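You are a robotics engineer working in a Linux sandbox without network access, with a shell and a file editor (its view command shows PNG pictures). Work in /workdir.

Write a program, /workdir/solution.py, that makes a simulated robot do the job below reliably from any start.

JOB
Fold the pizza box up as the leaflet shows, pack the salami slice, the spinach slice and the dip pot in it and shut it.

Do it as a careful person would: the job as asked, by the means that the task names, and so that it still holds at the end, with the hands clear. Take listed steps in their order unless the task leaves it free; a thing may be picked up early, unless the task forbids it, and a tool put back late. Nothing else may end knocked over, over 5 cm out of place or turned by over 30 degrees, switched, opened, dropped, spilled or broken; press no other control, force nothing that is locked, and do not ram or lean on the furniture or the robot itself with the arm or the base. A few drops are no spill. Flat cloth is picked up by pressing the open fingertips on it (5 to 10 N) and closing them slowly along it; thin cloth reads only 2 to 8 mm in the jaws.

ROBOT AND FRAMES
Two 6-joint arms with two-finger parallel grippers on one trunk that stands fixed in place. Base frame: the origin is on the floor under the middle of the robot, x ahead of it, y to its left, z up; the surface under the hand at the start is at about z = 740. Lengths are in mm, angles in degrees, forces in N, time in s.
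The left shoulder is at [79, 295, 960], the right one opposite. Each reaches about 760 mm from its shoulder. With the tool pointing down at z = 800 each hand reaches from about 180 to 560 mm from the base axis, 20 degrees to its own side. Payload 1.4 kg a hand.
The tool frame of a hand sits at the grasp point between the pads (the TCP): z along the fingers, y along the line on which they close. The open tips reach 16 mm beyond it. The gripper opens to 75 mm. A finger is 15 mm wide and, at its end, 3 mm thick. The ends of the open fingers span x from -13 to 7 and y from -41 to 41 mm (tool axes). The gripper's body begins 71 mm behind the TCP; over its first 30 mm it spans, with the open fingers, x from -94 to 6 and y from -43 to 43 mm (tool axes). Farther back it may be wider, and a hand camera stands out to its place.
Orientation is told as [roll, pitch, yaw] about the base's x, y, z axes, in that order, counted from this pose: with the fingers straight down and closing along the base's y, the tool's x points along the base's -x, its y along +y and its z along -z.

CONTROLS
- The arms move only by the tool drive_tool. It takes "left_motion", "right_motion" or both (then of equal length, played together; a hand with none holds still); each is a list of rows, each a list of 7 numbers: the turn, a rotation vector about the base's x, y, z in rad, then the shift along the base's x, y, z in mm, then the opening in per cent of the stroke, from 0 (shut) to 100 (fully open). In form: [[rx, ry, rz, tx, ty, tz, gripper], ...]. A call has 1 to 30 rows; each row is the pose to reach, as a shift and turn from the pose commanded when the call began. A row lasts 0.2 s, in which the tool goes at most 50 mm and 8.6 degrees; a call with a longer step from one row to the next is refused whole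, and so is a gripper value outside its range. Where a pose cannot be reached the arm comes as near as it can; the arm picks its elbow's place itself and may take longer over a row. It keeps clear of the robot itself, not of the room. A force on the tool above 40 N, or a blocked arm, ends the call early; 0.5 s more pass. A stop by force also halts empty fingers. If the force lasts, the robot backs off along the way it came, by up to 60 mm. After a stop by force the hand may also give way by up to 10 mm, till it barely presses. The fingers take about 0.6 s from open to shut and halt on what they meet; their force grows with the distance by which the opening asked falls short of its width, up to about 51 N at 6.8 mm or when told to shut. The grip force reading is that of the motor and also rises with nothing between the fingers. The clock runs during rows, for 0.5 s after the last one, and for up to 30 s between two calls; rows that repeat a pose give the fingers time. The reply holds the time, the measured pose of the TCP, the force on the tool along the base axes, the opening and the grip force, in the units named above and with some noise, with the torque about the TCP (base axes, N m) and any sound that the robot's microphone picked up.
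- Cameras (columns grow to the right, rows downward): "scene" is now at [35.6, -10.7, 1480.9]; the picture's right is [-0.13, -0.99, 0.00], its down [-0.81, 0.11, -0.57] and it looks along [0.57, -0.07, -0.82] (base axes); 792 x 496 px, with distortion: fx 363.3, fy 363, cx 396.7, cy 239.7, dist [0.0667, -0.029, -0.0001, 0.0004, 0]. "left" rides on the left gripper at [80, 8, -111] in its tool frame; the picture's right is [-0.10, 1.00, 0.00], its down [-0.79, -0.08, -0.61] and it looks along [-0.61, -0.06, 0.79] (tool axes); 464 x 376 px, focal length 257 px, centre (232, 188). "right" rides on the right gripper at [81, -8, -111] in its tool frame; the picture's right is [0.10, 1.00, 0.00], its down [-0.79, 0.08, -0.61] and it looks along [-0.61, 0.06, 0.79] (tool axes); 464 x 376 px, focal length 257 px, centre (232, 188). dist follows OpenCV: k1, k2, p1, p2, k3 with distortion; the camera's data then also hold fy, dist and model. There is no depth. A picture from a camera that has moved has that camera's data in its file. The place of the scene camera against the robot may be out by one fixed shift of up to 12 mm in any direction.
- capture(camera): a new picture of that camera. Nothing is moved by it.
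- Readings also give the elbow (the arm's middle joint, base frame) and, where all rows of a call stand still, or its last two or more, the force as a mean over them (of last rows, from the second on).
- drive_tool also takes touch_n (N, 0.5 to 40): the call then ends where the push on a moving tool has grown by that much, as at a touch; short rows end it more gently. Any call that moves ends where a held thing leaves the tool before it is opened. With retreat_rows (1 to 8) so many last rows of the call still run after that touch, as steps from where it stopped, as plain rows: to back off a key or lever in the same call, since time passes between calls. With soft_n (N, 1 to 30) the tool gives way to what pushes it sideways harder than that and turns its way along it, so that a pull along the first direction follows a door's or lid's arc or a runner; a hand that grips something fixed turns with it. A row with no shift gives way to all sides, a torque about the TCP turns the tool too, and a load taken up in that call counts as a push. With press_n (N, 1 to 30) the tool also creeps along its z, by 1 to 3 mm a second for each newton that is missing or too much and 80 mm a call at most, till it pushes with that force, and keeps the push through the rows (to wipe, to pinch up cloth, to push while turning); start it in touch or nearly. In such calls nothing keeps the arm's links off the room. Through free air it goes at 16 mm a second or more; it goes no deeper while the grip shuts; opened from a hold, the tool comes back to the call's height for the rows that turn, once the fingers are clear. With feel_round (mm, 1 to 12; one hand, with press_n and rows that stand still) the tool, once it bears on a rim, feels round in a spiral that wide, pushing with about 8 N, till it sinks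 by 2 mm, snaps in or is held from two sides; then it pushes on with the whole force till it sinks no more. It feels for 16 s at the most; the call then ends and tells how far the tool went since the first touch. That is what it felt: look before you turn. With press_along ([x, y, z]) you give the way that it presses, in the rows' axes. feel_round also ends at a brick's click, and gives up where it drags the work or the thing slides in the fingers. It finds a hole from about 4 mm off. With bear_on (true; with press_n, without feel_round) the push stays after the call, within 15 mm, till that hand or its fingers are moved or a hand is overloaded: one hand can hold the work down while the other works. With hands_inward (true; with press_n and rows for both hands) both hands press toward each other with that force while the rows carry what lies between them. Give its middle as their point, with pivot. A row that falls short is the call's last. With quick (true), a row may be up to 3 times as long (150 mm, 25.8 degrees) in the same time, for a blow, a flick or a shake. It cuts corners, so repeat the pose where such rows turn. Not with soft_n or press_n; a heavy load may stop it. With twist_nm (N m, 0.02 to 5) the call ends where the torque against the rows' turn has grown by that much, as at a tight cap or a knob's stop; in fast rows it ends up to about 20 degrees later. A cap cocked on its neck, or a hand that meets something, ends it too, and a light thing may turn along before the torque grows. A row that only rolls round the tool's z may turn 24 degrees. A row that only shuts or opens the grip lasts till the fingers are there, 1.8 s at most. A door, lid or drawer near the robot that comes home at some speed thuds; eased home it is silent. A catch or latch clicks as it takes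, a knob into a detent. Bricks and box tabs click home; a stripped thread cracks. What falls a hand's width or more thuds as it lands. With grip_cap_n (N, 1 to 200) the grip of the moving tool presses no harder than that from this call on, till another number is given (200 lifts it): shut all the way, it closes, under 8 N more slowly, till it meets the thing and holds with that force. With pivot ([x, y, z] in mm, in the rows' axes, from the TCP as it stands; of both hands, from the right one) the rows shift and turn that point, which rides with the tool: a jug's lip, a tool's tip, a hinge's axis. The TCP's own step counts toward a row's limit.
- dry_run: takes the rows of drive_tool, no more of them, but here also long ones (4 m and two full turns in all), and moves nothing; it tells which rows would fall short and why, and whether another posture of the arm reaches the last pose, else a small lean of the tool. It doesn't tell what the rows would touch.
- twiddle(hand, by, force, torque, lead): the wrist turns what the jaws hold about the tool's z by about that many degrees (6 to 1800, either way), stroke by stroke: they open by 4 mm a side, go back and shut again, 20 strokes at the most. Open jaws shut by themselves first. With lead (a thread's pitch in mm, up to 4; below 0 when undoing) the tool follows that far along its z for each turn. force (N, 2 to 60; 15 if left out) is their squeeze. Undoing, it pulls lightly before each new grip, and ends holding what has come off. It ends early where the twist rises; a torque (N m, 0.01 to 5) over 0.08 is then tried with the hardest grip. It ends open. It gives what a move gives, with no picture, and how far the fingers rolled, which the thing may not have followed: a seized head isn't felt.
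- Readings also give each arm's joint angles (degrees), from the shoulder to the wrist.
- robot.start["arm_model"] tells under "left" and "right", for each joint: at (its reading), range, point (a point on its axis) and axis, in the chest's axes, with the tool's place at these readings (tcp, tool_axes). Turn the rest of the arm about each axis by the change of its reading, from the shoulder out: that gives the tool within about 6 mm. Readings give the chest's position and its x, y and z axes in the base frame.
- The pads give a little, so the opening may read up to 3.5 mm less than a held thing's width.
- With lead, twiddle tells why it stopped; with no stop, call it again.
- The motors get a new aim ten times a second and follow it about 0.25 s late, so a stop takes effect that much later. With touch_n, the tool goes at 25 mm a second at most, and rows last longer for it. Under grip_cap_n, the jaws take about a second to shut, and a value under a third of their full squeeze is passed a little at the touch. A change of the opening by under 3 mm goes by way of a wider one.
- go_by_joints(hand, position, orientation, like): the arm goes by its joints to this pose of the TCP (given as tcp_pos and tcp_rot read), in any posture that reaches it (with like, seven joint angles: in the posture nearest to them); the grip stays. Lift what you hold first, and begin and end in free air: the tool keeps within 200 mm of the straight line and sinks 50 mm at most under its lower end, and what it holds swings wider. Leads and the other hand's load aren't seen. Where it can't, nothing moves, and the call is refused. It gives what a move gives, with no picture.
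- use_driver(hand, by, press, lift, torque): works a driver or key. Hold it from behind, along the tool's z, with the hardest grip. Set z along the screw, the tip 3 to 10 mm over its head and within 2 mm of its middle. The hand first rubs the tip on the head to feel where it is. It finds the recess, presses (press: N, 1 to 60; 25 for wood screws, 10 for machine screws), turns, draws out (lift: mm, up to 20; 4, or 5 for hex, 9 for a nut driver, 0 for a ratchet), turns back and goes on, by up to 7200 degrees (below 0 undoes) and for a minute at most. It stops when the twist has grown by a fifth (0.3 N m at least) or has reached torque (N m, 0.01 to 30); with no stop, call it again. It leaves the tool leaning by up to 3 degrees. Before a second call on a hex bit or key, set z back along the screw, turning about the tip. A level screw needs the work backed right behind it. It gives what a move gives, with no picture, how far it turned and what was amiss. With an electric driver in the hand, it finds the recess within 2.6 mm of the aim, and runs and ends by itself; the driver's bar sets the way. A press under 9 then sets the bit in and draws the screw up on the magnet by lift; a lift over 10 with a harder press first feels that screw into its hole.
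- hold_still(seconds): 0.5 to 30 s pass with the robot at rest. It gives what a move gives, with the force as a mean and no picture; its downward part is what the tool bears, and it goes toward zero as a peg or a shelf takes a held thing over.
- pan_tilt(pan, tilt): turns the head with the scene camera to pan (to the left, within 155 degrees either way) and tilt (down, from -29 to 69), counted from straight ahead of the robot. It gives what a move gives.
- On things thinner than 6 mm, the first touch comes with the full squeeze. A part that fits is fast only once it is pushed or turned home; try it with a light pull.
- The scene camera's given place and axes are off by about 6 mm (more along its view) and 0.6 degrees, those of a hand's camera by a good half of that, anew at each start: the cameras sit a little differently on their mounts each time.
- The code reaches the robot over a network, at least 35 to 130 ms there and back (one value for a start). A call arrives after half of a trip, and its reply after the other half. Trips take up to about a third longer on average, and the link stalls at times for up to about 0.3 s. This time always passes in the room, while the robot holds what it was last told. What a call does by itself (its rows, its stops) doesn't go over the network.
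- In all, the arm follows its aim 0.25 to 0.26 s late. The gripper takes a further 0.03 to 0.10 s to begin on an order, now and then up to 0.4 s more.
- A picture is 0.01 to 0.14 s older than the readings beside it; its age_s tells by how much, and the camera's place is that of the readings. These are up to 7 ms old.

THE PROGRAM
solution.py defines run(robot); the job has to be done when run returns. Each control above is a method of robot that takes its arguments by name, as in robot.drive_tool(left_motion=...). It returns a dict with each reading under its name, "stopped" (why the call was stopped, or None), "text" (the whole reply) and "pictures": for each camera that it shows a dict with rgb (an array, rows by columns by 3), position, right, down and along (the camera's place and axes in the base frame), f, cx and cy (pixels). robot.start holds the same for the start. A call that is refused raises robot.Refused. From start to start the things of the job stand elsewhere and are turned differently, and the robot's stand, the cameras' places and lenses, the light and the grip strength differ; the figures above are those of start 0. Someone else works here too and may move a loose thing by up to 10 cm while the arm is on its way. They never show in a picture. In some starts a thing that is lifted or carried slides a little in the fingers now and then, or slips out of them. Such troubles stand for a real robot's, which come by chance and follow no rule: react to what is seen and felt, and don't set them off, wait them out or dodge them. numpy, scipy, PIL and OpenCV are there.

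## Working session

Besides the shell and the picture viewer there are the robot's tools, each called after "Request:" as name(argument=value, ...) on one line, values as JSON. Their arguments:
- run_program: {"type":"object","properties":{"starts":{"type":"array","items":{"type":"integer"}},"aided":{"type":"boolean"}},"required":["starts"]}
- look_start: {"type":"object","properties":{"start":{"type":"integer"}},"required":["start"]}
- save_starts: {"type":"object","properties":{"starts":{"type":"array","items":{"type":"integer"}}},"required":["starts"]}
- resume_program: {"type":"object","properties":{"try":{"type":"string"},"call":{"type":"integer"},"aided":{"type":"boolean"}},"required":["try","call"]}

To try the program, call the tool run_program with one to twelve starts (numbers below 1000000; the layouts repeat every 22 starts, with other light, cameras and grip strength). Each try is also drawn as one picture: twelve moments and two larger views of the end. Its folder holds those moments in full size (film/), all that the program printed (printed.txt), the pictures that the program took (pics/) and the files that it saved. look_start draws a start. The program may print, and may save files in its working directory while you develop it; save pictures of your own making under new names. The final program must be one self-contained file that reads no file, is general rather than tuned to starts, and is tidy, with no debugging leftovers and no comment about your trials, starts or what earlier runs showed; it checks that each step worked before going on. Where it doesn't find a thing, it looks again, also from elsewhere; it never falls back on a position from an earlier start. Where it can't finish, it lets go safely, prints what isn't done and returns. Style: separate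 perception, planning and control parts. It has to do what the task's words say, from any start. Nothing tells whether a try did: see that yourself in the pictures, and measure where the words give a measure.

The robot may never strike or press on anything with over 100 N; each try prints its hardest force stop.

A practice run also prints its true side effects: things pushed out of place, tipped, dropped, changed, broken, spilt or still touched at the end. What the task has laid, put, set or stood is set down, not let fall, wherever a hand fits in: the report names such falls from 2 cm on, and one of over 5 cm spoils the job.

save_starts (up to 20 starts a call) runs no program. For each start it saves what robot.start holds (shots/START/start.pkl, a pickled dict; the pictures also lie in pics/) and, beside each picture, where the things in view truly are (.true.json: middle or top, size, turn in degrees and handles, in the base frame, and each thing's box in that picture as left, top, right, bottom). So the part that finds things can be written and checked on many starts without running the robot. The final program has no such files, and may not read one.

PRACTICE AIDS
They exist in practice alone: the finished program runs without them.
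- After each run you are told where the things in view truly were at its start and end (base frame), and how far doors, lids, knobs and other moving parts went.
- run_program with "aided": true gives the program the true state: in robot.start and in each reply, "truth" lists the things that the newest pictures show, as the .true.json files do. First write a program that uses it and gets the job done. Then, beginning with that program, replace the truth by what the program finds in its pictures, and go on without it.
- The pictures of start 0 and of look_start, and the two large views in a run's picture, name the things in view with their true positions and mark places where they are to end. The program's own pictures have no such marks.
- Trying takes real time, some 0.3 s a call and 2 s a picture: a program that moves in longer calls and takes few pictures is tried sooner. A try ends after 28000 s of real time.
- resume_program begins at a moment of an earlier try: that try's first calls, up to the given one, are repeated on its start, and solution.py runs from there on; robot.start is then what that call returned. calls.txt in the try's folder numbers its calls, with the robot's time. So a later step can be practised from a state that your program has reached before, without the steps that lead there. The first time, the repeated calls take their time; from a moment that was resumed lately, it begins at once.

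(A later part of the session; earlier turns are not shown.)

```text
truly, at the start (base frame, mm): pizza box middle [423.0, 220.0, 741.0], turned 47.0 degrees; salami slice middle [692.0, 52.0, 760.0], turned 157.0 degrees; pizza box inside top [421.0, 222.0, 743.0], turned 47.0 degrees; spinach slice middle [653.0, -29.0, 760.0], turned 151.0 degrees; dip pot middle [618.0, -110.0, 762.0], turned 164.0 degrees; pizza box left back ear middle [255.0, 217.0, 741.0], turned to 0.0 degrees (shut 90.0, open 0.0); pizza box left side middle [344.0, 135.0, 741.0], turned to 0.0 degrees (shut 90.0, open 0.0); pizza box back wall middle [333.0, 303.0, 741.0], turned to -0.0 degrees (shut 90.0, open 0.0); pizza box left lid wing middle [174.0, 306.0, 741.0], turned to 0.0 degrees (shut 90.0, open 0.0); pizza box lid middle [248.0, 381.0, 741.0], turned to 0.0 degrees (shut 90.0, open 0.0); pizza box right back ear middle [413.0, 387.0, 741.0], turned to 0.0 degrees (shut 90.0, open 0.0); pizza box right side middle [501.0, 306.0, 741.0], turned to 0.0 degrees (shut 90.0, open 0.0); pizza box left front ear middle [434.0, 52.0, 741.0], turned to -0.0 degrees (shut 90.0, open 0.0); pizza box front wall middle [512.0, 138.0, 741.0], turned to -0.0 degrees (shut 90.0, open 0.0); pizza box wall top middle [532.0, 119.0, 741.0], turned to -0.0 degrees (shut 90.0, open 0.0); pizza box right lid wing middle [318.0, 462.0, 741.0], turned to 0.0 degrees (shut 90.0, open 0.0)
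truly, at the end (base frame, mm): pizza box middle [423.0, 220.0, 741.0], turned 47.0 degrees; salami slice middle [692.0, 52.0, 760.0], turned 157.0 degrees; pizza box inside top [421.0, 222.0, 743.0], turned 47.0 degrees; spinach slice middle [653.0, -29.0, 760.0], turned 151.0 degrees; dip pot middle [618.0, -110.0, 762.0], turned 164.0 degrees; dark wooden board middle [654.0, -26.0, 745.0], turned 154.0 degrees; pizza box inner wall middle [552.0, 101.0, 741.0], turned to 0.0 degrees (shut 90.0, open 0.0); pizza box left front ear middle [434.0, 52.0, 741.0], turned to -0.0 degrees (shut 90.0, open 0.0); pizza box wall top middle [532.0, 119.0, 741.0], turned to -0.0 degrees (shut 90.0, open 0.0); pizza box front wall middle [512.0, 138.0, 741.0], turned to -0.0 degrees (shut 90.0, open 0.0); pizza box right front ear middle [591.0, 222.0, 741.0], turned to -0.0 degrees (shut 90.0, open 0.0); pizza box left side middle [344.0, 135.0, 741.0], turned to 0.0 degrees (shut 90.0, open 0.0); pizza box right side middle [501.0, 306.0, 741.0], turned to 0.0 degrees (shut 90.0, open 0.0); pizza box left back ear middle [255.0, 217.0, 741.0], turned to 0.0 degrees (shut 90.0, open 0.0); pizza box back wall middle [333.0, 303.0, 741.0], turned to -0.0 degrees (shut 90.0, open 0.0)
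truly, parts that move: pizza box left back ear turns from 90 (shut) to 0 (open) degrees: 0 at the start, 0 to 0 on the way, 0 at the end; pizza box left side turns from 90 (shut) to 0 (open) degrees: 0 at the start, 0 to 0 on the way, 0 at the end; pizza box back wall turns from 90 (shut) to 0 (open) degrees: -0 at the start, -0 to -0 on the way, -0 at the end; pizza box left lid wing turns from 90 (shut) to 0 (open) degrees: 0 at the start, 0 to 0 on the way, 0 at the end; pizza box lid turns from 90 (shut) to 0 (open) degrees: 0 at the start, 0 to 0 on the way, 0 at the end; pizza box right back ear turns from 90 (shut) to 0 (open) degrees: 0 at the start, 0 to 0 on the way, 0 at the end; pizza box right side turns from 90 (shut) to 0 (open) degrees: 0 at the start, 0 to 0 on the way, 0 at the end; pizza box left front ear turns from 90 (shut) to 0 (open) degrees: -0 at the start, -0 to -0 on the way, -0 at the end

start 18: the program ran to its end; ended at 128 s after 42 calls; force stops 0; side effects: none; picture: runs/087_start18/film.png
truly, at the start (base frame, mm): pizza box middle [308.0, 70.0, 741.0], turned 48.0 degrees; salami slice middle [654.0, -290.0, 760.0], turned 38.0 degrees; pizza box inside top [307.0, 71.0, 743.0], turned 48.0 degrees; spinach slice middle [602.0, -216.0, 760.0], turned 32.0 degrees; dip pot middle [547.0, -148.0, 762.0], turned 45.0 degrees; pizza box left side middle [230.0, -16.0, 741.0], turned to 0.0 degrees (shut 90.0, open 0.0); pizza box back wall middle [218.0, 151.0, 741.0], turned to -0.0 degrees (shut 90.0, open 0.0); pizza box left back ear middle [141.0, 65.0, 741.0], turned to 0.0 degrees (shut 90.0, open 0.0); pizza box front wall middle [398.0, -12.0, 741.0], turned to -0.0 degrees (shut 90.0, open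 0.0); pizza box right side middle [386.0, 156.0, 741.0], turned to 0.0 degrees (shut 90.0, open 0.0); pizza box left front ear middle [321.0, -99.0, 741.0], turned to -0.0 degrees (shut 90.0, open 0.0); pizza box wall top middle [419.0, -31.0, 741.0], turned to -0.0 degrees (shut 90.0, open 0.0); pizza box right back ear middle [297.0, 237.0, 741.0], turned to 0.0 degrees (shut 90.0, open 0.0); pizza box inner wall middle [439.0, -49.0, 741.0], turned to 0.0 degrees (shut 90.0, open 0.0); pizza box right front ear middle [477.0, 73.0, 741.0], turned to -0.0 degrees (shut 90.0, open 0.0); pizza box lid middle [132.0, 229.0, 741.0], turned to 0.0 degrees (shut 90.0, open 0.0)
truly, at the end (base frame, mm): pizza box middle [308.0, 70.0, 741.0], turned 48.0 degrees; salami slice middle [654.0, -290.0, 760.0], turned 38.0 degrees; spinach slice middle [602.0, -216.0, 760.0], turned 32.0 degrees; dip pot middle [547.0, -148.0, 762.0], turned 45.0 degrees; dark wooden board middle [603.0, -219.0, 745.0], turned 35.0 degrees; pizza box inner wall middle [439.0, -49.0, 741.0], turned to 0.0 degrees (shut 90.0, open 0.0); pizza box wall top middle [419.0, -31.0, 741.0], turned to -0.0 degrees (shut 90.0, open 0.0); pizza box front wall middle [398.0, -12.0, 741.0], turned to -0.0 degrees (shut 90.0, open 0.0); pizza box left front ear middle [321.0, -99.0, 741.0], turned to -0.0 degrees (shut 90.0, open 0.0); pizza box right front ear middle [477.0, 73.0, 741.0], turned to -0.0 degrees (shut 90.0, open 0.0); pizza box leaflet middle [483.0, 383.0, 873.0], turned -44.0 degrees; pizza box right back ear middle [297.0, 237.0, 741.0], turned to 0.0 degrees (shut 90.0, open 0.0); pizza box left side middle [230.0, -16.0, 741.0], turned to 0.0 degrees (shut 90.0, open 0.0); pizza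 box right lid wing middle [201.0, 310.0, 741.0], turned to 0.0 degrees (shut 90.0, open 0.0); pizza box right side middle [386.0, 156.0, 741.0], turned to 0.0 degrees (shut 90.0, open 0.0); pizza box back wall middle [218.0, 151.0, 741.0], turned to -0.0 degrees (shut 90.0, open 0.0)
truly, parts that move: pizza box left side turns from 90 (shut) to 0 (open) degrees: 0 at the start, 0 to 0 on the way, 0 at the end; pizza box back wall turns from 90 (shut) to 0 (open) degrees: -0 at the start, -0 to -0 on the way, -0 at the end; pizza box left back ear turns from 90 (shut) to 0 (open) degrees: 0 at the start, 0 to 0 on the way, 0 at the end; pizza box front wall turns from 90 (shut) to 0 (open) degrees: -0 at the start, -0 to -0 on the way, -0 at the end; pizza box right side turns from 90 (shut) to 0 (open) degrees: 0 at the start, 0 to 0 on the way, 0 at the end; pizza box left front ear turns from 90 (shut) to 0 (open) degrees: -0 at the start, -0 to -0 on the way, -0 at the end; pizza box wall top turns from 90 (shut) to 0 (open) degrees: -0 at the start, -0 to -0 on the way, -0 at the end; pizza box right back ear turns from 90 (shut) to 0 (open) degrees: 0 at the start, 0 to 0 on the way, 0 at the end

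start 19: the program ran to its end; ended at 77 s after 24 calls; force stops 0; side effects: none; picture: runs/087_start19/film.png
truly, at the start (base frame, mm): pizza box middle [356.0, 25.0, 741.0], turned 39.0 degrees; salami slice middle [658.0, -64.0, 760.0], turned 166.0 degrees; pizza box inside top [355.0, 26.0, 743.0], turned 39.0 degrees; spinach slice middle [631.0, -150.0, 760.0], turned 160.0 degrees; dip pot middle [610.0, -236.0, 762.0], turned 173.0 degrees; pizza box left front ear middle [343.0, -144.0, 741.0], turned to -0.0 degrees (shut 90.0, open 0.0); pizza box back wall middle [280.0, 119.0, 741.0], turned to -0.0 degrees (shut 90.0, open 0.0); pizza box left back ear middle [190.0, 45.0, 741.0], turned to 0.0 degrees (shut 90.0, open 0.0); pizza box inner wall middle [467.0, -113.0, 741.0], turned to 0.0 degrees (shut 90.0, open 0.0); pizza box left side middle [266.0, -48.0, 741.0], turned to 0.0 degrees (shut 90.0, open 0.0); pizza box wall top middle [450.0, -91.0, 741.0], turned to -0.0 degrees (shut 90.0, open 0.0); pizza box front wall middle [432.0, -70.0, 741.0], turned to -0.0 degrees (shut 90.0, open 0.0); pizza box lid middle [207.0, 209.0, 741.0], turned to 0.0 degrees (shut 90.0, open 0.0); pizza box left lid wing middle [122.0, 145.0, 741.0], turned to 0.0 degrees (shut 90.0, open 0.0); pizza box right back ear middle [370.0, 191.0, 741.0], turned to 0.0 degrees (shut 90.0, open 0.0); pizza box right side middle [446.0, 98.0, 741.0], turned to 0.0 degrees (shut 90.0, open 0.0)
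truly, at the end (base frame, mm): pizza box middle [356.0, 25.0, 741.0], turned 39.0 degrees; salami slice middle [658.0, -64.0, 760.0], turned 166.0 degrees; pizza box inside top [355.0, 26.0, 743.0], turned 39.0 degrees; spinach slice middle [631.0, -150.0, 760.0], turned 160.0 degrees; dip pot middle [610.0, -236.0, 762.0], turned 173.0 degrees; dark wooden board middle [632.0, -147.0, 745.0], turned 163.0 degrees; pizza box inner wall middle [467.0, -113.0, 741.0], turned to 0.0 degrees (shut 90.0, open 0.0); pizza box wall top middle [450.0, -91.0, 741.0], turned to -0.0 degrees (shut 90.0, open 0.0); pizza box front wall middle [432.0, -70.0, 741.0], turned to -0.0 degrees (shut 90.0, open 0.0); pizza box left front ear middle [343.0, -144.0, 741.0], turned to -0.0 degrees (shut 90.0, open 0.0); pizza box right front ear middle [523.0, 2.0, 741.0], turned to -0.0 degrees (shut 90.0, open 0.0); pizza box right lid wing middle [287.0, 278.0, 741.0], turned to 0.0 degrees (shut 90.0, open 0.0); pizza box right back ear middle [370.0, 191.0, 741.0], turned to 0.0 degrees (shut 90.0, open 0.0); pizza box lid middle [207.0, 209.0, 741.0], turned to 0.0 degrees (shut 90.0, open 0.0); pizza box leaflet middle [568.0, 390.0, 873.0], turned -47.0 degrees; pizza box lid flap middle [137.0, 296.0, 741.0], turned to 0.0 degrees (shut 90.0, open 0.0)
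truly, parts that move: pizza box left front ear turns from 90 (shut) to 0 (open) degrees: -0 at the start, -0 to -0 on the way, -0 at the end; pizza box back wall turns from 90 (shut) to 0 (open) degrees: -0 at the start, -0 to -0 on the way, -0 at the end; pizza box left back ear turns from 90 (shut) to 0 (open) degrees: 0 at the start, 0 to 0 on the way, 0 at the end; pizza box inner wall turns from 90 (shut) to 0 (open) degrees: 0 at the start, 0 to 0 on the way, 0 at the end; pizza box left side turns from 90 (shut) to 0 (open) degrees: 0 at the start, 0 to 0 on the way, 0 at the end; pizza box wall top turns from 90 (shut) to 0 (open) degrees: -0 at the start, -0 to -0 on the way, -0 at the end; pizza box front wall turns from 90 (shut) to 0 (open) degrees: -0 at the start, -0 to -0 on the way, -0 at the end; pizza box lid turns from 90 (shut) to 0 (open) degrees: 0 at the start, 0 to 0 on the way, 0 at the end

start 20: the program ran to its end; ended at 88 s after 26 calls; force stops 0; side effects: none; picture: runs/087_start20/film.png
truly, at the start (base frame, mm): pizza box middle [429.0, 125.0, 741.0], turned 64.0 degrees; salami slice middle [699.0, -28.0, 760.0], turned 158.0 degrees; pizza box inside top [428.0, 126.0, 743.0], turned 64.0 degrees; spinach slice middle [660.0, -110.0, 760.0], turned 152.0 degrees; dip pot middle [626.0, -191.0, 762.0], turned 165.0 degrees; pizza box back wall middle [321.0, 179.0, 741.0], turned to -0.0 degrees (shut 90.0, open 0.0); pizza box right back ear middle [373.0, 283.0, 741.0], turned to 0.0 degrees (shut 90.0, open 0.0); pizza box right side middle [481.0, 229.0, 741.0], turned to 0.0 degrees (shut 90.0, open 0.0); pizza box left back ear middle [270.0, 75.0, 741.0], turned to 0.0 degrees (shut 90.0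, open 0.0); pizza box lid middle [217.0, 231.0, 741.0], turned to 0.0 degrees (shut 90.0, open 0.0); pizza box left side middle [378.0, 21.0, 741.0], turned to 0.0 degrees (shut 90.0, open 0.0); pizza box right lid wing middle [261.0, 327.0, 741.0], turned to 0.0 degrees (shut 90.0, open 0.0); pizza box left front ear middle [487.0, -33.0, 741.0], turned to -0.0 degrees (shut 90.0, open 0.0); pizza box left lid wing middle [167.0, 137.0, 741.0], turned to 0.0 degrees (shut 90.0, open 0.0); pizza box front wall middle [538.0, 72.0, 741.0], turned to -0.0 degrees (shut 90.0, open 0.0); pizza box right front ear middle [591.0, 175.0, 741.0], turned to -0.0 degrees (shut 90.0, open 0.0)
truly, at the end (base frame, mm): pizza box middle [429.0, 125.0, 741.0], turned 64.0 degrees; salami slice middle [699.0, -28.0, 760.0], turned 158.0 degrees; pizza box inside top [428.0, 126.0, 743.0], turned 64.0 degrees; spinach slice middle [660.0, -110.0, 760.0], turned 152.0 degrees; dip pot middle [626.0, -191.0, 762.0], turned 165.0 degrees; dark wooden board middle [661.0, -107.0, 745.0], turned 155.0 degrees; pizza box left front ear middle [487.0, -33.0, 741.0], turned to -0.0 degrees (shut 90.0, open 0.0); pizza box inner wall middle [587.0, 47.0, 741.0], turned to 0.0 degrees (shut 90.0, open 0.0); pizza box wall top middle [563.0, 59.0, 741.0], turned to -0.0 degrees (shut 90.0, open 0.0); pizza box front wall middle [538.0, 72.0, 741.0], turned to -0.0 degrees (shut 90.0, open 0.0); pizza box right lid wing middle [261.0, 327.0, 741.0], turned to 0.0 degrees (shut 90.0, open 0.0); pizza box right back ear middle [373.0, 283.0, 741.0], turned to 0.0 degrees (shut 90.0, open 0.0); pizza box lid middle [217.0, 231.0, 741.0], turned to 0.0 degrees (shut 90.0, open 0.0); pizza box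 back wall middle [321.0, 179.0, 741.0], turned to -0.0 degrees (shut 90.0, open 0.0); pizza box left side middle [378.0, 21.0, 741.0], turned to 0.0 degrees (shut 90.0, open 0.0); pizza box right side middle [481.0, 229.0, 741.0], turned to 0.0 degrees (shut 90.0, open 0.0)
truly, parts that move: pizza box back wall turns from 90 (shut) to 0 (open) degrees: -0 at the start, -0 to -0 on the way, -0 at the end; pizza box right back ear turns from 90 (shut) to 0 (open) degrees: 0 at the start, 0 to 0 on the way, 0 at the end; pizza box right side turns from 90 (shut) to 0 (open) degrees: 0 at the start, 0 to 0 on the way, 0 at the end; pizza box left back ear turns from 90 (shut) to 0 (open) degrees: 0 at the start, 0 to 0 on the way, 0 at the end; pizza box lid turns from 90 (shut) to 0 (open) degrees: 0 at the start, 0 to 0 on the way, 0 at the end; pizza box left side turns from 90 (shut) to 0 (open) degrees: 0 at the start, 0 to 0 on the way, 0 at the end; pizza box right lid wing turns from 90 (shut) to 0 (open) degrees: 0 at the start, 0 to 0 on the way, 0 at the end; pizza box left front ear turns from 90 (shut) to 0 (open) degrees: -0 at the start, -0 to -0 on the way, -0 at the end

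start 21: the program ran to its end; ended at 76 s after 24 calls; force stops 0; side effects: none; picture: runs/087_start21/film.png
truly, at the start (base frame, mm): pizza box middle [349.0, 197.0, 741.0], turned 59.0 degrees; salami slice middle [548.0, 4.0, 760.0], turned -121.0 degrees; pizza box inside top [347.0, 198.0, 743.0], turned 59.0 degrees; spinach slice middle [623.0, -46.0, 760.0], turned -127.0 degrees; dip pot middle [699.0, -91.0, 762.0], turned -114.0 degrees; pizza box back wall middle [244.0, 259.0, 741.0], turned to -0.0 degrees (shut 90.0, open 0.0); pizza box right side middle [408.0, 297.0, 741.0], turned to 0.0 degrees (shut 90.0, open 0.0); pizza box left side middle [289.0, 97.0, 741.0], turned to 0.0 degrees (shut 90.0, open 0.0); pizza box right back ear middle [304.0, 358.0, 741.0], turned to 0.0 degrees (shut 90.0, open 0.0); pizza box front wall middle [453.0, 135.0, 741.0], turned to -0.0 degrees (shut 90.0, open 0.0); pizza box left back ear middle [186.0, 159.0, 741.0], turned to 0.0 degrees (shut 90.0, open 0.0); pizza box wall top middle [477.0, 121.0, 741.0], turned to -0.0 degrees (shut 90.0, open 0.0); pizza box right front ear middle [513.0, 234.0, 741.0], turned to -0.0 degrees (shut 90.0, open 0.0); pizza box left front ear middle [395.0, 35.0, 741.0], turned to -0.0 degrees (shut 90.0, open 0.0); pizza box lid middle [145.0, 318.0, 741.0], turned to 0.0 degrees (shut 90.0, open 0.0); pizza box inner wall middle [501.0, 107.0, 741.0], turned to 0.0 degrees (shut 90.0, open 0.0)
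truly, at the end (base frame, mm): pizza box middle [349.0, 197.0, 741.0], turned 59.0 degrees; salami slice middle [548.0, 4.0, 760.0], turned -121.0 degrees; pizza box inside top [347.0, 198.0, 743.0], turned 59.0 degrees; spinach slice middle [623.0, -46.0, 760.0], turned -127.0 degrees; dip pot middle [699.0, -91.0, 762.0], turned -114.0 degrees; dark wooden board middle [620.0, -44.0, 745.0], turned -124.0 degrees; pizza box inner wall middle [501.0, 107.0, 741.0], turned to 0.0 degrees (shut 90.0, open 0.0); pizza box left front ear middle [395.0, 35.0, 741.0], turned to -0.0 degrees (shut 90.0, open 0.0); pizza box wall top middle [477.0, 121.0, 741.0], turned to -0.0 degrees (shut 90.0, open 0.0); pizza box right back ear middle [304.0, 358.0, 741.0], turned to 0.0 degrees (shut 90.0, open 0.0); pizza box back wall middle [244.0, 259.0, 741.0], turned to -0.0 degrees (shut 90.0, open 0.0); pizza box front wall middle [453.0, 135.0, 741.0], turned to -0.0 degrees (shut 90.0, open 0.0); pizza box right side middle [408.0, 297.0, 741.0], turned to 0.0 degrees (shut 90.0, open 0.0); pizza box right lid wing middle [196.0, 411.0, 741.0], turned to 0.0 degrees (shut 90.0, open 0.0); pizza box lid middle [145.0, 318.0, 741.0], turned to 0.0 degrees (shut 90.0, open 0.0); pizza box left back ear middle [186.0, 159.0, 741.0], turned to 0.0 degrees (shut 90.0, open 0.0)
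truly, parts that move: pizza box back wall turns from 90 (shut) to 0 (open) degrees: -0 at the start, -0 to -0 on the way, -0 at the end; pizza box right side turns from 90 (shut) to 0 (open) degrees: 0 at the start, 0 to 0 on the way, 0 at the end; pizza box left side turns from 90 (shut) to 0 (open) degrees: 0 at the start, 0 to 0 on the way, 0 at the end; pizza box right back ear turns from 90 (shut) to 0 (open) degrees: 0 at the start, 0 to 0 on the way, 0 at the end; pizza box front wall turns from 90 (shut) to 0 (open) degrees: -0 at the start, -0 to -0 on the way, -0 at the end; pizza box left back ear turns from 90 (shut) to 0 (open) degrees: 0 at the start, 0 to 0 on the way, 0 at the end; pizza box wall top turns from 90 (shut) to 0 (open) degrees: -0 at the start, -0 to -0 on the way, -0 at the end; pizza box right front ear turns from 90 (shut) to 0 (open) degrees: -0 at the start, -0 to -0 on the way, -0 at the end
```

```bash
cd /workdir/dev; for s in $(seq 11 21); do echo -n "$s: "; ./lg 87 $s | grep "^FIX\|^S \|^F \|PRINT\|Error" | sed 's/[lr][0-9]*\/[0-9]*~[0-9]* //g; s/^F [0-9]* \(...\) \([0-9]*\) [-0-9.,]* err \([-0-9]*,[-0-9]*\).*/\1\2:\3/' | tr '\n' ' '; echo; done; cat /tmp/pm?.txt
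```

```text
11: S 18 err 1,0,-0.1 FIX 560,-357,-45.2 501,321,-50.0 616,-100,-51.2 err 3,-0,0.0 6,1,179.8 sal8:3,-1 spi8:2,-2 dip8:1,-1 sal1:4,-1 spi1:2,-2 dip1:3,0 
12: S 18 err -0,-1,-0.1 FIX 629,-362,-45.2 460,369,-42.0 645,-71,-44.8 err 6,2,-1.0 1,5,-178.8 sal8:-1,-3 spi8:-2,-3 dip8:-3,-2 sal1:1,2 spi1:-0,-1 dip1:-1,-0 
13: S 18 err 2,1,-0.0 FIX 627,-354,-45.2 535,362,-30.8 656,-82,-12.8 err -3,3,-0.8 10,10,179.2 sal8:1,1 spi8:0,2 dip8:0,1 sal1:-2,-0 spi1:-1,3 dip1:4,2 
14: S 18 err -0,4,0.4 FIX 623,-356,-45.2 548,389,-46.8 676,-16,-6.4 err -3,-3,-0.8 sal8:-2,-4 spi8:-1,-5 dip8:-2,-2 sal1:-0,-3 spi1:-1,-3 dip1:3,-4 
15: S 18 err -1,0,-0.2 FIX None None None S 36 err 0,7,0.1 FIX 650,-275,-32.4 None 506,-265,59.2 3,12,0.2 S 54 err 0,5,-0.1 FIX None None None PRINT Not done: find the things on the table, and what comes after it (the box, the leaflet or the board was not found). 
16: S 18 err -0,2,0.2 FIX 244,-445,-90.0 728,36,-93.2 520,-276,84.8 -7,-39,-178.2 sal8:1,-0 spi8:0,-2 dip8:-2,0 sal1:0,-0 spi1:-2,-1 dip1:-1,2 
17: S 18 err 0,0,0.1 FIX 559,-356,-45.2 487,385,-42.0 644,-25,-25.6 err 3,2,0.0 9,4,-179.6 sal8:0,-1 spi8:-1,-1 dip8:-0,-0 sal1:-1,-2 spi1:-2,1 dip1:-0,1 
18: S 18 err -1,-1,-0.6 FIX None None None S 36 err -5,-2,-0.4 FIX 630,-433,-45.2 422,310,-43.6 594,-218,35.2 err 6,1,0.4 -7,6,0.2 sal16:6,-8 spi16:5,-8 dip16:2,-5 sal1:1,-2 spi1:1,-5 dip1:0,-3 
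19: S 18 err -3,3,-0.3 FIX 621,-424,-45.2 495,321,-46.8 620,-146,-17.6 err 1,-4,0.2 12,3,179.4 sal8:-2,1 spi8:-2,4 dip8:-0,5 sal1:1,-0 spi1:1,0 dip1:0,2 
20: S 18 err -7,-1,-0.3 FIX 625,-434,-45.2 566,262,-54.8 650,-112,-25.6 err 6,-6,0.2 8,10,179.4 sal8:-7,-0 spi8:-7,-1 dip8:-7,1 sal1:-10,4 spi1:-2,3 dip1:-6,-0 
21: S 18 err -1,-1,-0.4 FIX 629,-291,-45.2 505,418,-45.2 609,-48,54.4 err 8,-2,-0.2 9,-7,178.4 sal8:-2,5 spi8:-2,3 dip8:0,6 sal1:-1,1 spi1:-1,3 dip1:3,4 
0 |ls: l16 l16 |rs: l12 l10 |iw: l18 |lfe: r13 |rfe: l16 |fw: r12 |lbe: ST9[450,60,40] SLl9p r8 |rbe: l9 |lf: ST9[350,0,10] SLl9p l8 l6 |llw: ST10[410,-60,10] SLl9p l9 l8 |rlw: ST10[370,40,20] SLl9p l12 l10 |l: ST6[410,-40,10] SLl9p ST6[410,-40,10] SLl9p l6 ROUTE-6(-6,11)looks/park |sal: ST9[390,40,20] SLl9p r9 |sal: r9 |sal: r9 |sal: r9 |sal: r9 |sal: r9 |sal: r9 |sal: r9 |sal: r9 "Not done: pack the salami slice, and what comes after it (the food is not in the jaws)." calls 303 rows 3519 t 373
1 |ls: l17 l17 |rs: l11 l11 |iw: l14 |lfe: r13 |rfe: ST12[350,60,0] SLl9p r12 |fw: ST8[370,140,20] SLl9p r9 |lbe: ST10[390,20,10] SLl9p l9 |rbe: l8 |lf: l17 ST10[370,20,0] SLl9p l11 |llw: l4 l5 |rlw: l17 l17 |l: ST10[390,100,20] SLl9p l10 ROUTE-3(-3,15)<genexpr>/looks |sal: r7 |sal: r7 |sal: r7 |sal: r7 |sal: r7 |sal: r7 |sal: r7 |sal: r7 |sal: r7 "Not done: pack the salami slice, and what comes after it (the food is not in the jaws)." calls 284 rows 3215 t 379
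```

```bash
cd /workdir; wc -l src/*.py dev/*.py; ps aux | grep -c "pm.py"; cat /tmp/pm0.txt | cut -c1-200 | head -80
```

```text
   348 src/a_geom.py
   422 src/b_see.py
   774 src/c_plan.py
   231 src/d_ctrl.py
   368 src/e_job.py
    23 dev/cal0.py
    36 dev/col0.py
    24 dev/e1.py
    18 dev/e2.py
    15 dev/e3.py
    15 dev/e4.py
    32 dev/e5.py
    11 dev/e6.py
    27 dev/e7.py
     9 dev/e8.py
     7 dev/ed.py
     6 dev/f1.py
    52 dev/fit0.py
    66 dev/job.py
    99 dev/k0.py
    39 dev/k1.py
    58 dev/k2.py
    48 dev/lib.py
     2 dev/lock.py
    14 dev/mkfix.py
    27 dev/mock.py
    19 dev/mont.py
     2 dev/nopack.py
    67 dev/pm.py
     8 dev/q.py
    26 dev/r1.py
    10 dev/s1.py
    16 dev/s2.py
    27 dev/s3.py
    20 dev/s4.py
    22 dev/s5.py
    22 dev/s6.py
     6 dev/s7.py
    40 dev/tap.py
    27 dev/tf.py
    22 dev/util.py
    64 dev/x0.py
     6 dev/x1.py
    47 dev/x2.py
    21 dev/x3.py
    46 dev/x4.py
    13 dev/x5.py
    13 dev/x6.py
     8 dev/x7.py
  3323 total
3
0 |ls: l16 l16 |rs: l12 l10 |iw: l18 |lfe: r13 |rfe: l16 |fw: r12 |lbe: ST9[450,60,40] SLl9p r8 |rbe: l9 |lf: ST9[350,0,10] SLl9p l8 l6 |llw: ST10[410,-60,10] SLl9p l9 l8 |rlw: ST10[370,40,20] SLl9p l
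```

```bash
cd /workdir; cat src/e_job.py
```

```text
# =====================================================================================
# The job
# =====================================================================================

@dataclass
class Step:
    """A step of the job: how it is planned and done, the rest angles that it should leave,
    and the least that will do for the sum of the first `counted` of them."""
    title: str
    plan: object
    act: object
    leaves: dict
    least: float = 0.0
    attempts: int = 6
    counted: int = 1


class Job:
    SURVEY = {"left": [(40, -5, 90, 83, 90, 0), (28, 14, 76, 82, 97, -90), (42, 14, 76, 82, 97, 85), (48, 28, 52, 80, 90, 0)],
              "right": [(55, 12, 75, 82, 90, 0), (48, 25, 48, 80, 90, 0), (42, 32, 53, 82, 85, -70), (20, 22, 64, 80, 90, 0)]}

    def __init__(self, robot):
        self.tracker, self.room = Tracker(), Room()
        self.hands = Hands(robot, self.tracker, self.room)
        self.packed, self.drawn = {}, False
        self.steps = [
            *(self.flap_step(f"{side} side", 152, 85, 79) for side in HANDS),
            self.flap_step("inner wall", 0, 18, 13),
            *(self.ear_step(f"{side} front ear", 144, 78) for side in HANDS),
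            Step("roll the front wall", roll_task, self.roll_front, {"front wall": 89, "wall top": 80, "inner wall": 100}, 82, 4),
            *(self.ear_step(f"{side} back ear", 148, 82) for side in HANDS),
            self.flap_step("lid flap", 108, 58, 48),
            *(self.flap_step(f"{side} lid wing", 160, 88, 83) for side in HANDS),
            Step("raise the lid", raise_task, self.raise_lid, {"back wall": 38, "lid": 34}, 27),
        ]

    @property
    def box(self):
        return self.tracker.box

    def flap_step(self, name, last, rest, least):
        return Step(f"fold the {name}", lambda box: flap_task(box, name),
                    lambda option: self.fold_flap(option, name, last), {name: rest}, least, 16)

    def ear_step(self, name, last, least):
        return Step(f"fold the {name}", lambda box: ear_task(box, name, last + 6 * (box.angles[name] > 70)),
                    self.fold_ear, {name: least + 5}, least)

    def run(self):
        unfinished = "find the things on the table"
        try:
            self.survey()
            while self.steps:
                unfinished = self.steps[0].title
                self.fold(self.steps[0])
                self.steps.pop(0)
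            while len(self.packed) < len(FOODS):
                name = min(set(FOODS) - set(self.packed), key=lambda name: remoteness(self.room.things[name][0][:3, 3]))
                unfinished = f"pack the {name}"
                self.persist(9, lambda: self.pack(name))
            unfinished = "shut the lid"
            self.fold(Step(unfinished, shut_task, self.shut_lid, {"back wall": 87, "lid": 93}, 178, 7, 2))
            print("The box is folded, packed and shut.")
        except Trouble as trouble:
            print(f"Not done: {unfinished}, and what comes after it ({trouble}).")
            self.hands.withdraw()
        with contextlib.suppress(Trouble):
            self.hands.park(*HANDS)

    def persist(self, attempts, attempt):
        """Repeats an attempt till it reports success, freeing the hands after each mishap."""
        reason = "it did not hold"
        for _ in range(attempts):
            try:
                if attempt():
                    return
            except Impasse:
                raise
            except Trouble as trouble:
                reason = trouble
                self.hands.withdraw()
        raise Trouble(reason)

    # ----- looking round

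    def survey(self):
        """Finds the box and what stands about it, and learns the errors of the arms from these views."""
        views = []
        for swing in (0, 12, -8):
            for hand in HANDS:
                self.hands.park(other_hand(hand))
                for q in self.SURVEY[hand]:
                    self.hands.travel(hand, np.add(q, [swing, 0, 0, 0, 0, 0]), STROKE)
                    views.append(self.hands.snap(hand))
                if hand not in self.tracker.mounts:
                    self.tracker.find_mount(views[-4:])
            if len(self.tracker.find(views[-8:])) >= 5:
                corner, leaflet, board = find_fixtures([self.tracker.prepare(view) for view in views], self.box)
                if leaflet is not None:
                    break
        else:
            raise Trouble("the box, the leaflet or the board was not found")
        self.room.furnish(corner, leaflet, board)
        self.tracker.leaflet = leaflet
        for name in FOODS:
            self.note_food(name, find_food(views, name, board, 200, self.support))
        for name in FOODS:
            self.locate(name)

    def support(self, where):
        """How high above the table a thing lies at a place."""
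        for frame_, size in ((self.box.where, np.array([183, 193, CARD])), self.room.things["board"]):
            if (np.abs((invert(frame_) @ where)[:2, 3]) < size[:2] / 2).all():
                return size[2]
        return 0.0

    def note_food(self, name, where):
        if where is not None:
            self.room.things.pop(name, None)
            self.packed.pop(name, None)
            inside = invert(self.box.where) @ where
            if np.abs(inside[:2, 3]).max() < 80:
                self.packed[name] = inside
            else:
                self.room.things[name] = (where, FOODS[name])
        return where is not None

    def locate(self, name):
        """Looks for a food where it was last seen, then about the box and the board."""
        board = self.room.things["board"]
        last = self.box.where @ self.packed[name] if name in self.packed else self.room.things.get(name, board)[0]
        for around in (last, self.box.where, board[0]):
            for views in self.hands.looks(around[:3, 3], 3):
                if self.note_food(name, find_food(views, name, around, 200, self.support)):
                    return
        raise Trouble(f"the {name} was not found")

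    # ----- bringing the box within reach

    def arrange(self, task, later=()):
        """The best option for a task, after sliding the box to a better place if need be; None if there is none."""
        for _ in range(4 * bool(task.options)):
            option = choose(self.room, task, self.box.where)
            fits = self.room.space(task.cloud, task.needs, self.box.where) > 2
            if fits and option.margin >= GOOD:
                return option
            margin, goal = find_station(self.room, self.box, task, [plan() for plan in later])
            if fits and option.margin > max(ENOUGH, margin - 2):
                return option
            if margin < ENOUGH:
                break
            self.slide_box(goal)
        return None

    def slide_box(self, goal):
        hands, start = self.hands, self.box.where
        hand, key, path = plan_slide(self.room, self.box, goal)
        if len(path) < 2:
            raise Trouble("the box cannot be moved")
        hands.park(other_hand(hand))
        loose = key.but(squeeze=0)
        hands.approach(hand, loose.idle(70), loose.idle(0 if key.squeeze else 8))
        hands.do(hand, [key.but(gap=12, squeeze=0), key, key, key] if key.squeeze else key.touchdown())
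        keys = [key.placed(invert(start) @ place) for place in path]
        drag = -0.5 * key.force[2] * unit(keys[-1].point - key.point + 1e-6 * X)
        end = keys[-1].but(squeeze=0)
        hands.do(hand, [*(each.but(force=each.force + drag) for each in keys + keys[-1:] * 3), end, end.idle(), end.idle(4), end.idle(70)], 15)
        self.tracker.expect(replace(self.box, where=path[-1]))
        hands.measure()

    # ----- folding

    def fold(self, step):
        """Does a step, and does it again till its creases are seen to rest where they should."""
        def later_task(count):
            box = self.box
            for each in self.steps[:count]:
                box = box.folded(each.leaves)
            return lambda: self.steps[count].plan(box)

        def attempt():
            if self.hands.doubted:
                self.hands.measure()
            option = self.arrange(step.plan(self.box), [later_task(count) for count in range(1, min(3, len(self.steps)))])
            if not option:
                raise Impasse("there is no place for the box at which the hands can do it")
            try:
                self.hands.park(option.hand if option.holds else other_hand(option.hand))
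                step.act(option)
                self.tracker.expect(self.box.folded(step.leaves))
            except Trouble as trouble:
                print(f"Trying to {step.title}: {trouble}.")
                self.hands.withdraw()
            self.hands.measure(*step.leaves)
            return sum(self.box.angles[name] for name in list(step.leaves)[:step.counted]) >= step.least

        self.persist(step.attempts, attempt)
        if "front wall" in step.leaves:
            self.tracker.lock(Roll.LATCHED)

    def fold_flap(self, option, name, last):
        """Crimps a panel that lies low; strokes one that stands high enough over, as it springs back by a good third."""
        hands, hand, flap, rest = self.hands, option.hand, option.move, self.box.angles[name]
        low = rest < 27
        hands.approach(hand, flap.hover(), (flap.straddle() if low else flap.reach(rest)).idle(8))
        for keys, grip in flap.crimp() if low else flap.stroke(rest, last + 7 * (rest > 72)):
            hands.do(hand, keys, grip_cap_n=grip)
        if keys[-1].gap < 30:
            hands.wait(2 + 6 * (rest > 72))
        hands.do(hand, flap.release(keys))

    def fold_ear(self, option):
        hands, hand, ear = self.hands, option.hand, option.move
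        hands.hold(other_hand(hand), option.holds[0])
        hands.approach(hand, ear.hover(), ear.reach()[0].idle(26))
        hands.do(hand, ear.reach(), 15)
        hands.grip(hand, 0)
        if hands.gap(hand) < 1:
            raise Trouble("the ear is not in the jaws")
        hands.do(hand, ear.fold(ear.first, ear.last))
        hands.wait(8)
        hands.do(hand, ear.leave(), 15)
        hands.park(hand)
        hands.let_go()

    def roll_front(self, option):
        """Rolls the double wall; the other hand first holds the box, then presses the tabs into their slots."""
        hands, hand, roll = self.hands, option.hand, option.move
        helper, (hold, press) = other_hand(hand), option.holds
        hands.hold(helper, hold)
        hands.approach(hand, *roll.come)
        hands.heard = ""
        hands.do(hand, roll.up, 12)
        hands.do(hand, roll.over, 12)
        for _ in range(4):
            hands.do(hand, roll.seat(hands.gap(hand)), 12)
            if hands.gap(hand) < 13 and hands.tip(hand)[2, 3] < TABLE + 22:
                break
        before = hands.tip(hand)[:3, 3]
        hands.let_go()
        shifted = shift((hands.tip(hand)[:3, 3] - before) * [1, 1, 0]) @ self.box.where
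        self.tracker.expect(Box(shifted, self.box.angles).folded(Roll.PINCHED))
        hands.approach(helper, press.idle(50), press.idle(8), unsure=4)
        for force in (0, 4, 8, 14, 18, 22, 25, 28):
            if hands.heard.count("click") < 2:
                hands.do(helper, [press.but(force=-force * UP)], 8)
                hands.wait(0.5 + force / 10)
        hands.do(helper, [press.idle(), press.idle(40)], 15)
        hands.park(helper)
        hands.do(hand, roll.leave, 12)

    def raise_lid(self, option):
        hands, hand, move = self.hands, option.hand, option.move
        hands.hold(other_hand(hand), option.holds[0])
        hands.approach(hand, *move.come)
        for keys in (move.lift, move.push, move.leave):
            hands.do(hand, keys, 15)
        hands.let_go()

    def shut_lid(self, option):
        hands, hand, move = self.hands, option.hand, option.move
        if not option.holds:
            hands.hold(hand, move)
            hands.wait(25)
            hands.let_go()
            return
        helper, tuck = other_hand(hand), option.holds[0]
        hands.approach(helper, *tuck.come)
        hands.do(helper, [tuck.stop], 10)
        hands.holding = {helper: tuck.stop.placed(self.box.where)}
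        hands.go(hand, move.hover)
        hands.do(hand, move.push, 15)
        hands.holding = {hand: move.push[-1].placed(self.box.where)}
        hands.do(helper, [tuck.stop.moved(-30 * Y), tuck.come[0]], 15)
        self.tracker.expect(Box(self.box.where @ shift(-8 * Y), self.box.angles).folded(Shut.UPRIGHT))
        hands.measure("lid", "lid flap")
        hover, near, *bend = tuck.bend(self.box.angles["lid"], self.box.angles["lid flap"])
        hands.go(helper, hover)
        hands.do(helper, [near], 15)
        hands.settle(helper, near, self.box.where, 2.5)
        hands.do(helper, bend, 12)
        hands.holding = {helper: tuck.horn.placed(self.box.where)}
        hands.do(hand, move.cross, 15)
        hands.holding = {hand: move.press.placed(self.box.where)}
        hands.do(helper, tuck.leave, 6)
        hands.wait(25)
        hands.let_go()

    # ----- packing

    def pack(self, name):
        """Puts a food into the box; true once it is seen to lie there."""
        hands = self.hands
        if hands.doubted:
            hands.measure()
        self.locate(name)
        if name in self.packed:
            return True
        option = self.arrange(pack_task(self.room, self.box, name, self.packed), [lambda: shut_task(self.box)])
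        if not option:
            self.draw_nearer(name)
            return False
        hands.park(other_hand(option.hand))
        self.put_in(option.hand, option.move, self.pick(option.hand, option.move, name))
        self.note_food(name, self.box.where @ option.move.slot)
        hands.measure()
        self.locate(name)
        return name in self.packed

    def draw_nearer(self, name):
        """Draws the board a little way toward the robot, once only."""
        hands, things = self.hands, self.room.things
        hand, keys = plan_drag(self.room, name, obstacles_of(carry(self.box.where, standing(self.box))))
        if self.drawn or not keys:
            raise Trouble(f"the {name} cannot be reached")
        hands.park(other_hand(hand))
        hands.travel(hand, ARMS[hand].joints(keys[0].tip()), keys[0].gap)
        hands.play({hand: keys}, np.eye(4), 10)
        self.drawn = True
        things.update({each: (shift(keys[-1].point - keys[0].point) @ where, size) for each, (where, size) in things.items()})
        hands.measure()

    def pick(self, hand, move, name):
        """Grips a food after a close look, which tells best where it lies between the jaws, and gives that place."""
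        hands, where, across = self.hands, self.room.things[name][0], move.grasp.axes[:, 1] * [1, 1, 0]
        hands.travel(hand, ARMS[hand].joints(where @ move.wide.idle(60).tip()), STROKE)
        seen = find_food([self.tracker.prepare(hands.snap(hand))], name, where, 24, self.support)
        if seen is None or apart(seen, where)[0] > 22 or abs(sind(yaw_of(seen) - yaw_of(where))) > 0.2:
            raise Trouble(f"the {name} is not where it was")
        offset = invert(where) @ seen
        where = where @ pose(turn(UP, (yaw_of(offset) + 90) % 180 - 90), across * (across @ offset[:3, 3]))
        hands.play({hand: [move.wide.idle(28)]}, where)
        hands.settle(hand, move.wide.idle(28), where, 2)
        hands.play({hand: [move.wide] * 2}, where, 8)
        hands.grip(hand, 0, grip_cap_n=14)
        self.check_grip(hand, move)
        return where

    def check_grip(self, hand, move):
        if abs(self.hands.gap(hand) - move.grasp.gap) > 12:
            raise Trouble("the food is not in the jaws")

    def put_in(self, hand, move, source):
        """Sets the gripped food down in the box, or back where it lay if the box has gone."""
        hands, way = self.hands, move.way(hand, source, self.box.where)
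        try:
            hands.play({hand: way}, np.eye(4), 15)
            self.check_grip(hand, move)
            hands.make_sure(hand, load=move.load)
            hands.settle(hand, move.down.idle(move.LIFT), self.box.where)
        except Trouble:
            self.check_grip(hand, move)
            reached = np.argmin([apart(key.tip(), hands.tip(hand))[0] for key in way])
            hands.play({hand: way[reached::-1]}, np.eye(4), 15)
            self.set_down(hand, move.grasp, source)
            raise
        self.set_down(hand, move.down, self.box.where)

    def set_down(self, hand, key, where):
        loose = key.but(gap=key.gap + 8, squeeze=0)
        self.hands.play({hand: [key.idle(8), key.idle(2), *[key.idle(-1)] * 2]}, where, 10)
        self.hands.play({hand: [*[loose] * 4, loose.idle(Carry.LIFT + 10)]}, where, 12)


def run(robot):
    Job(robot).run()
```

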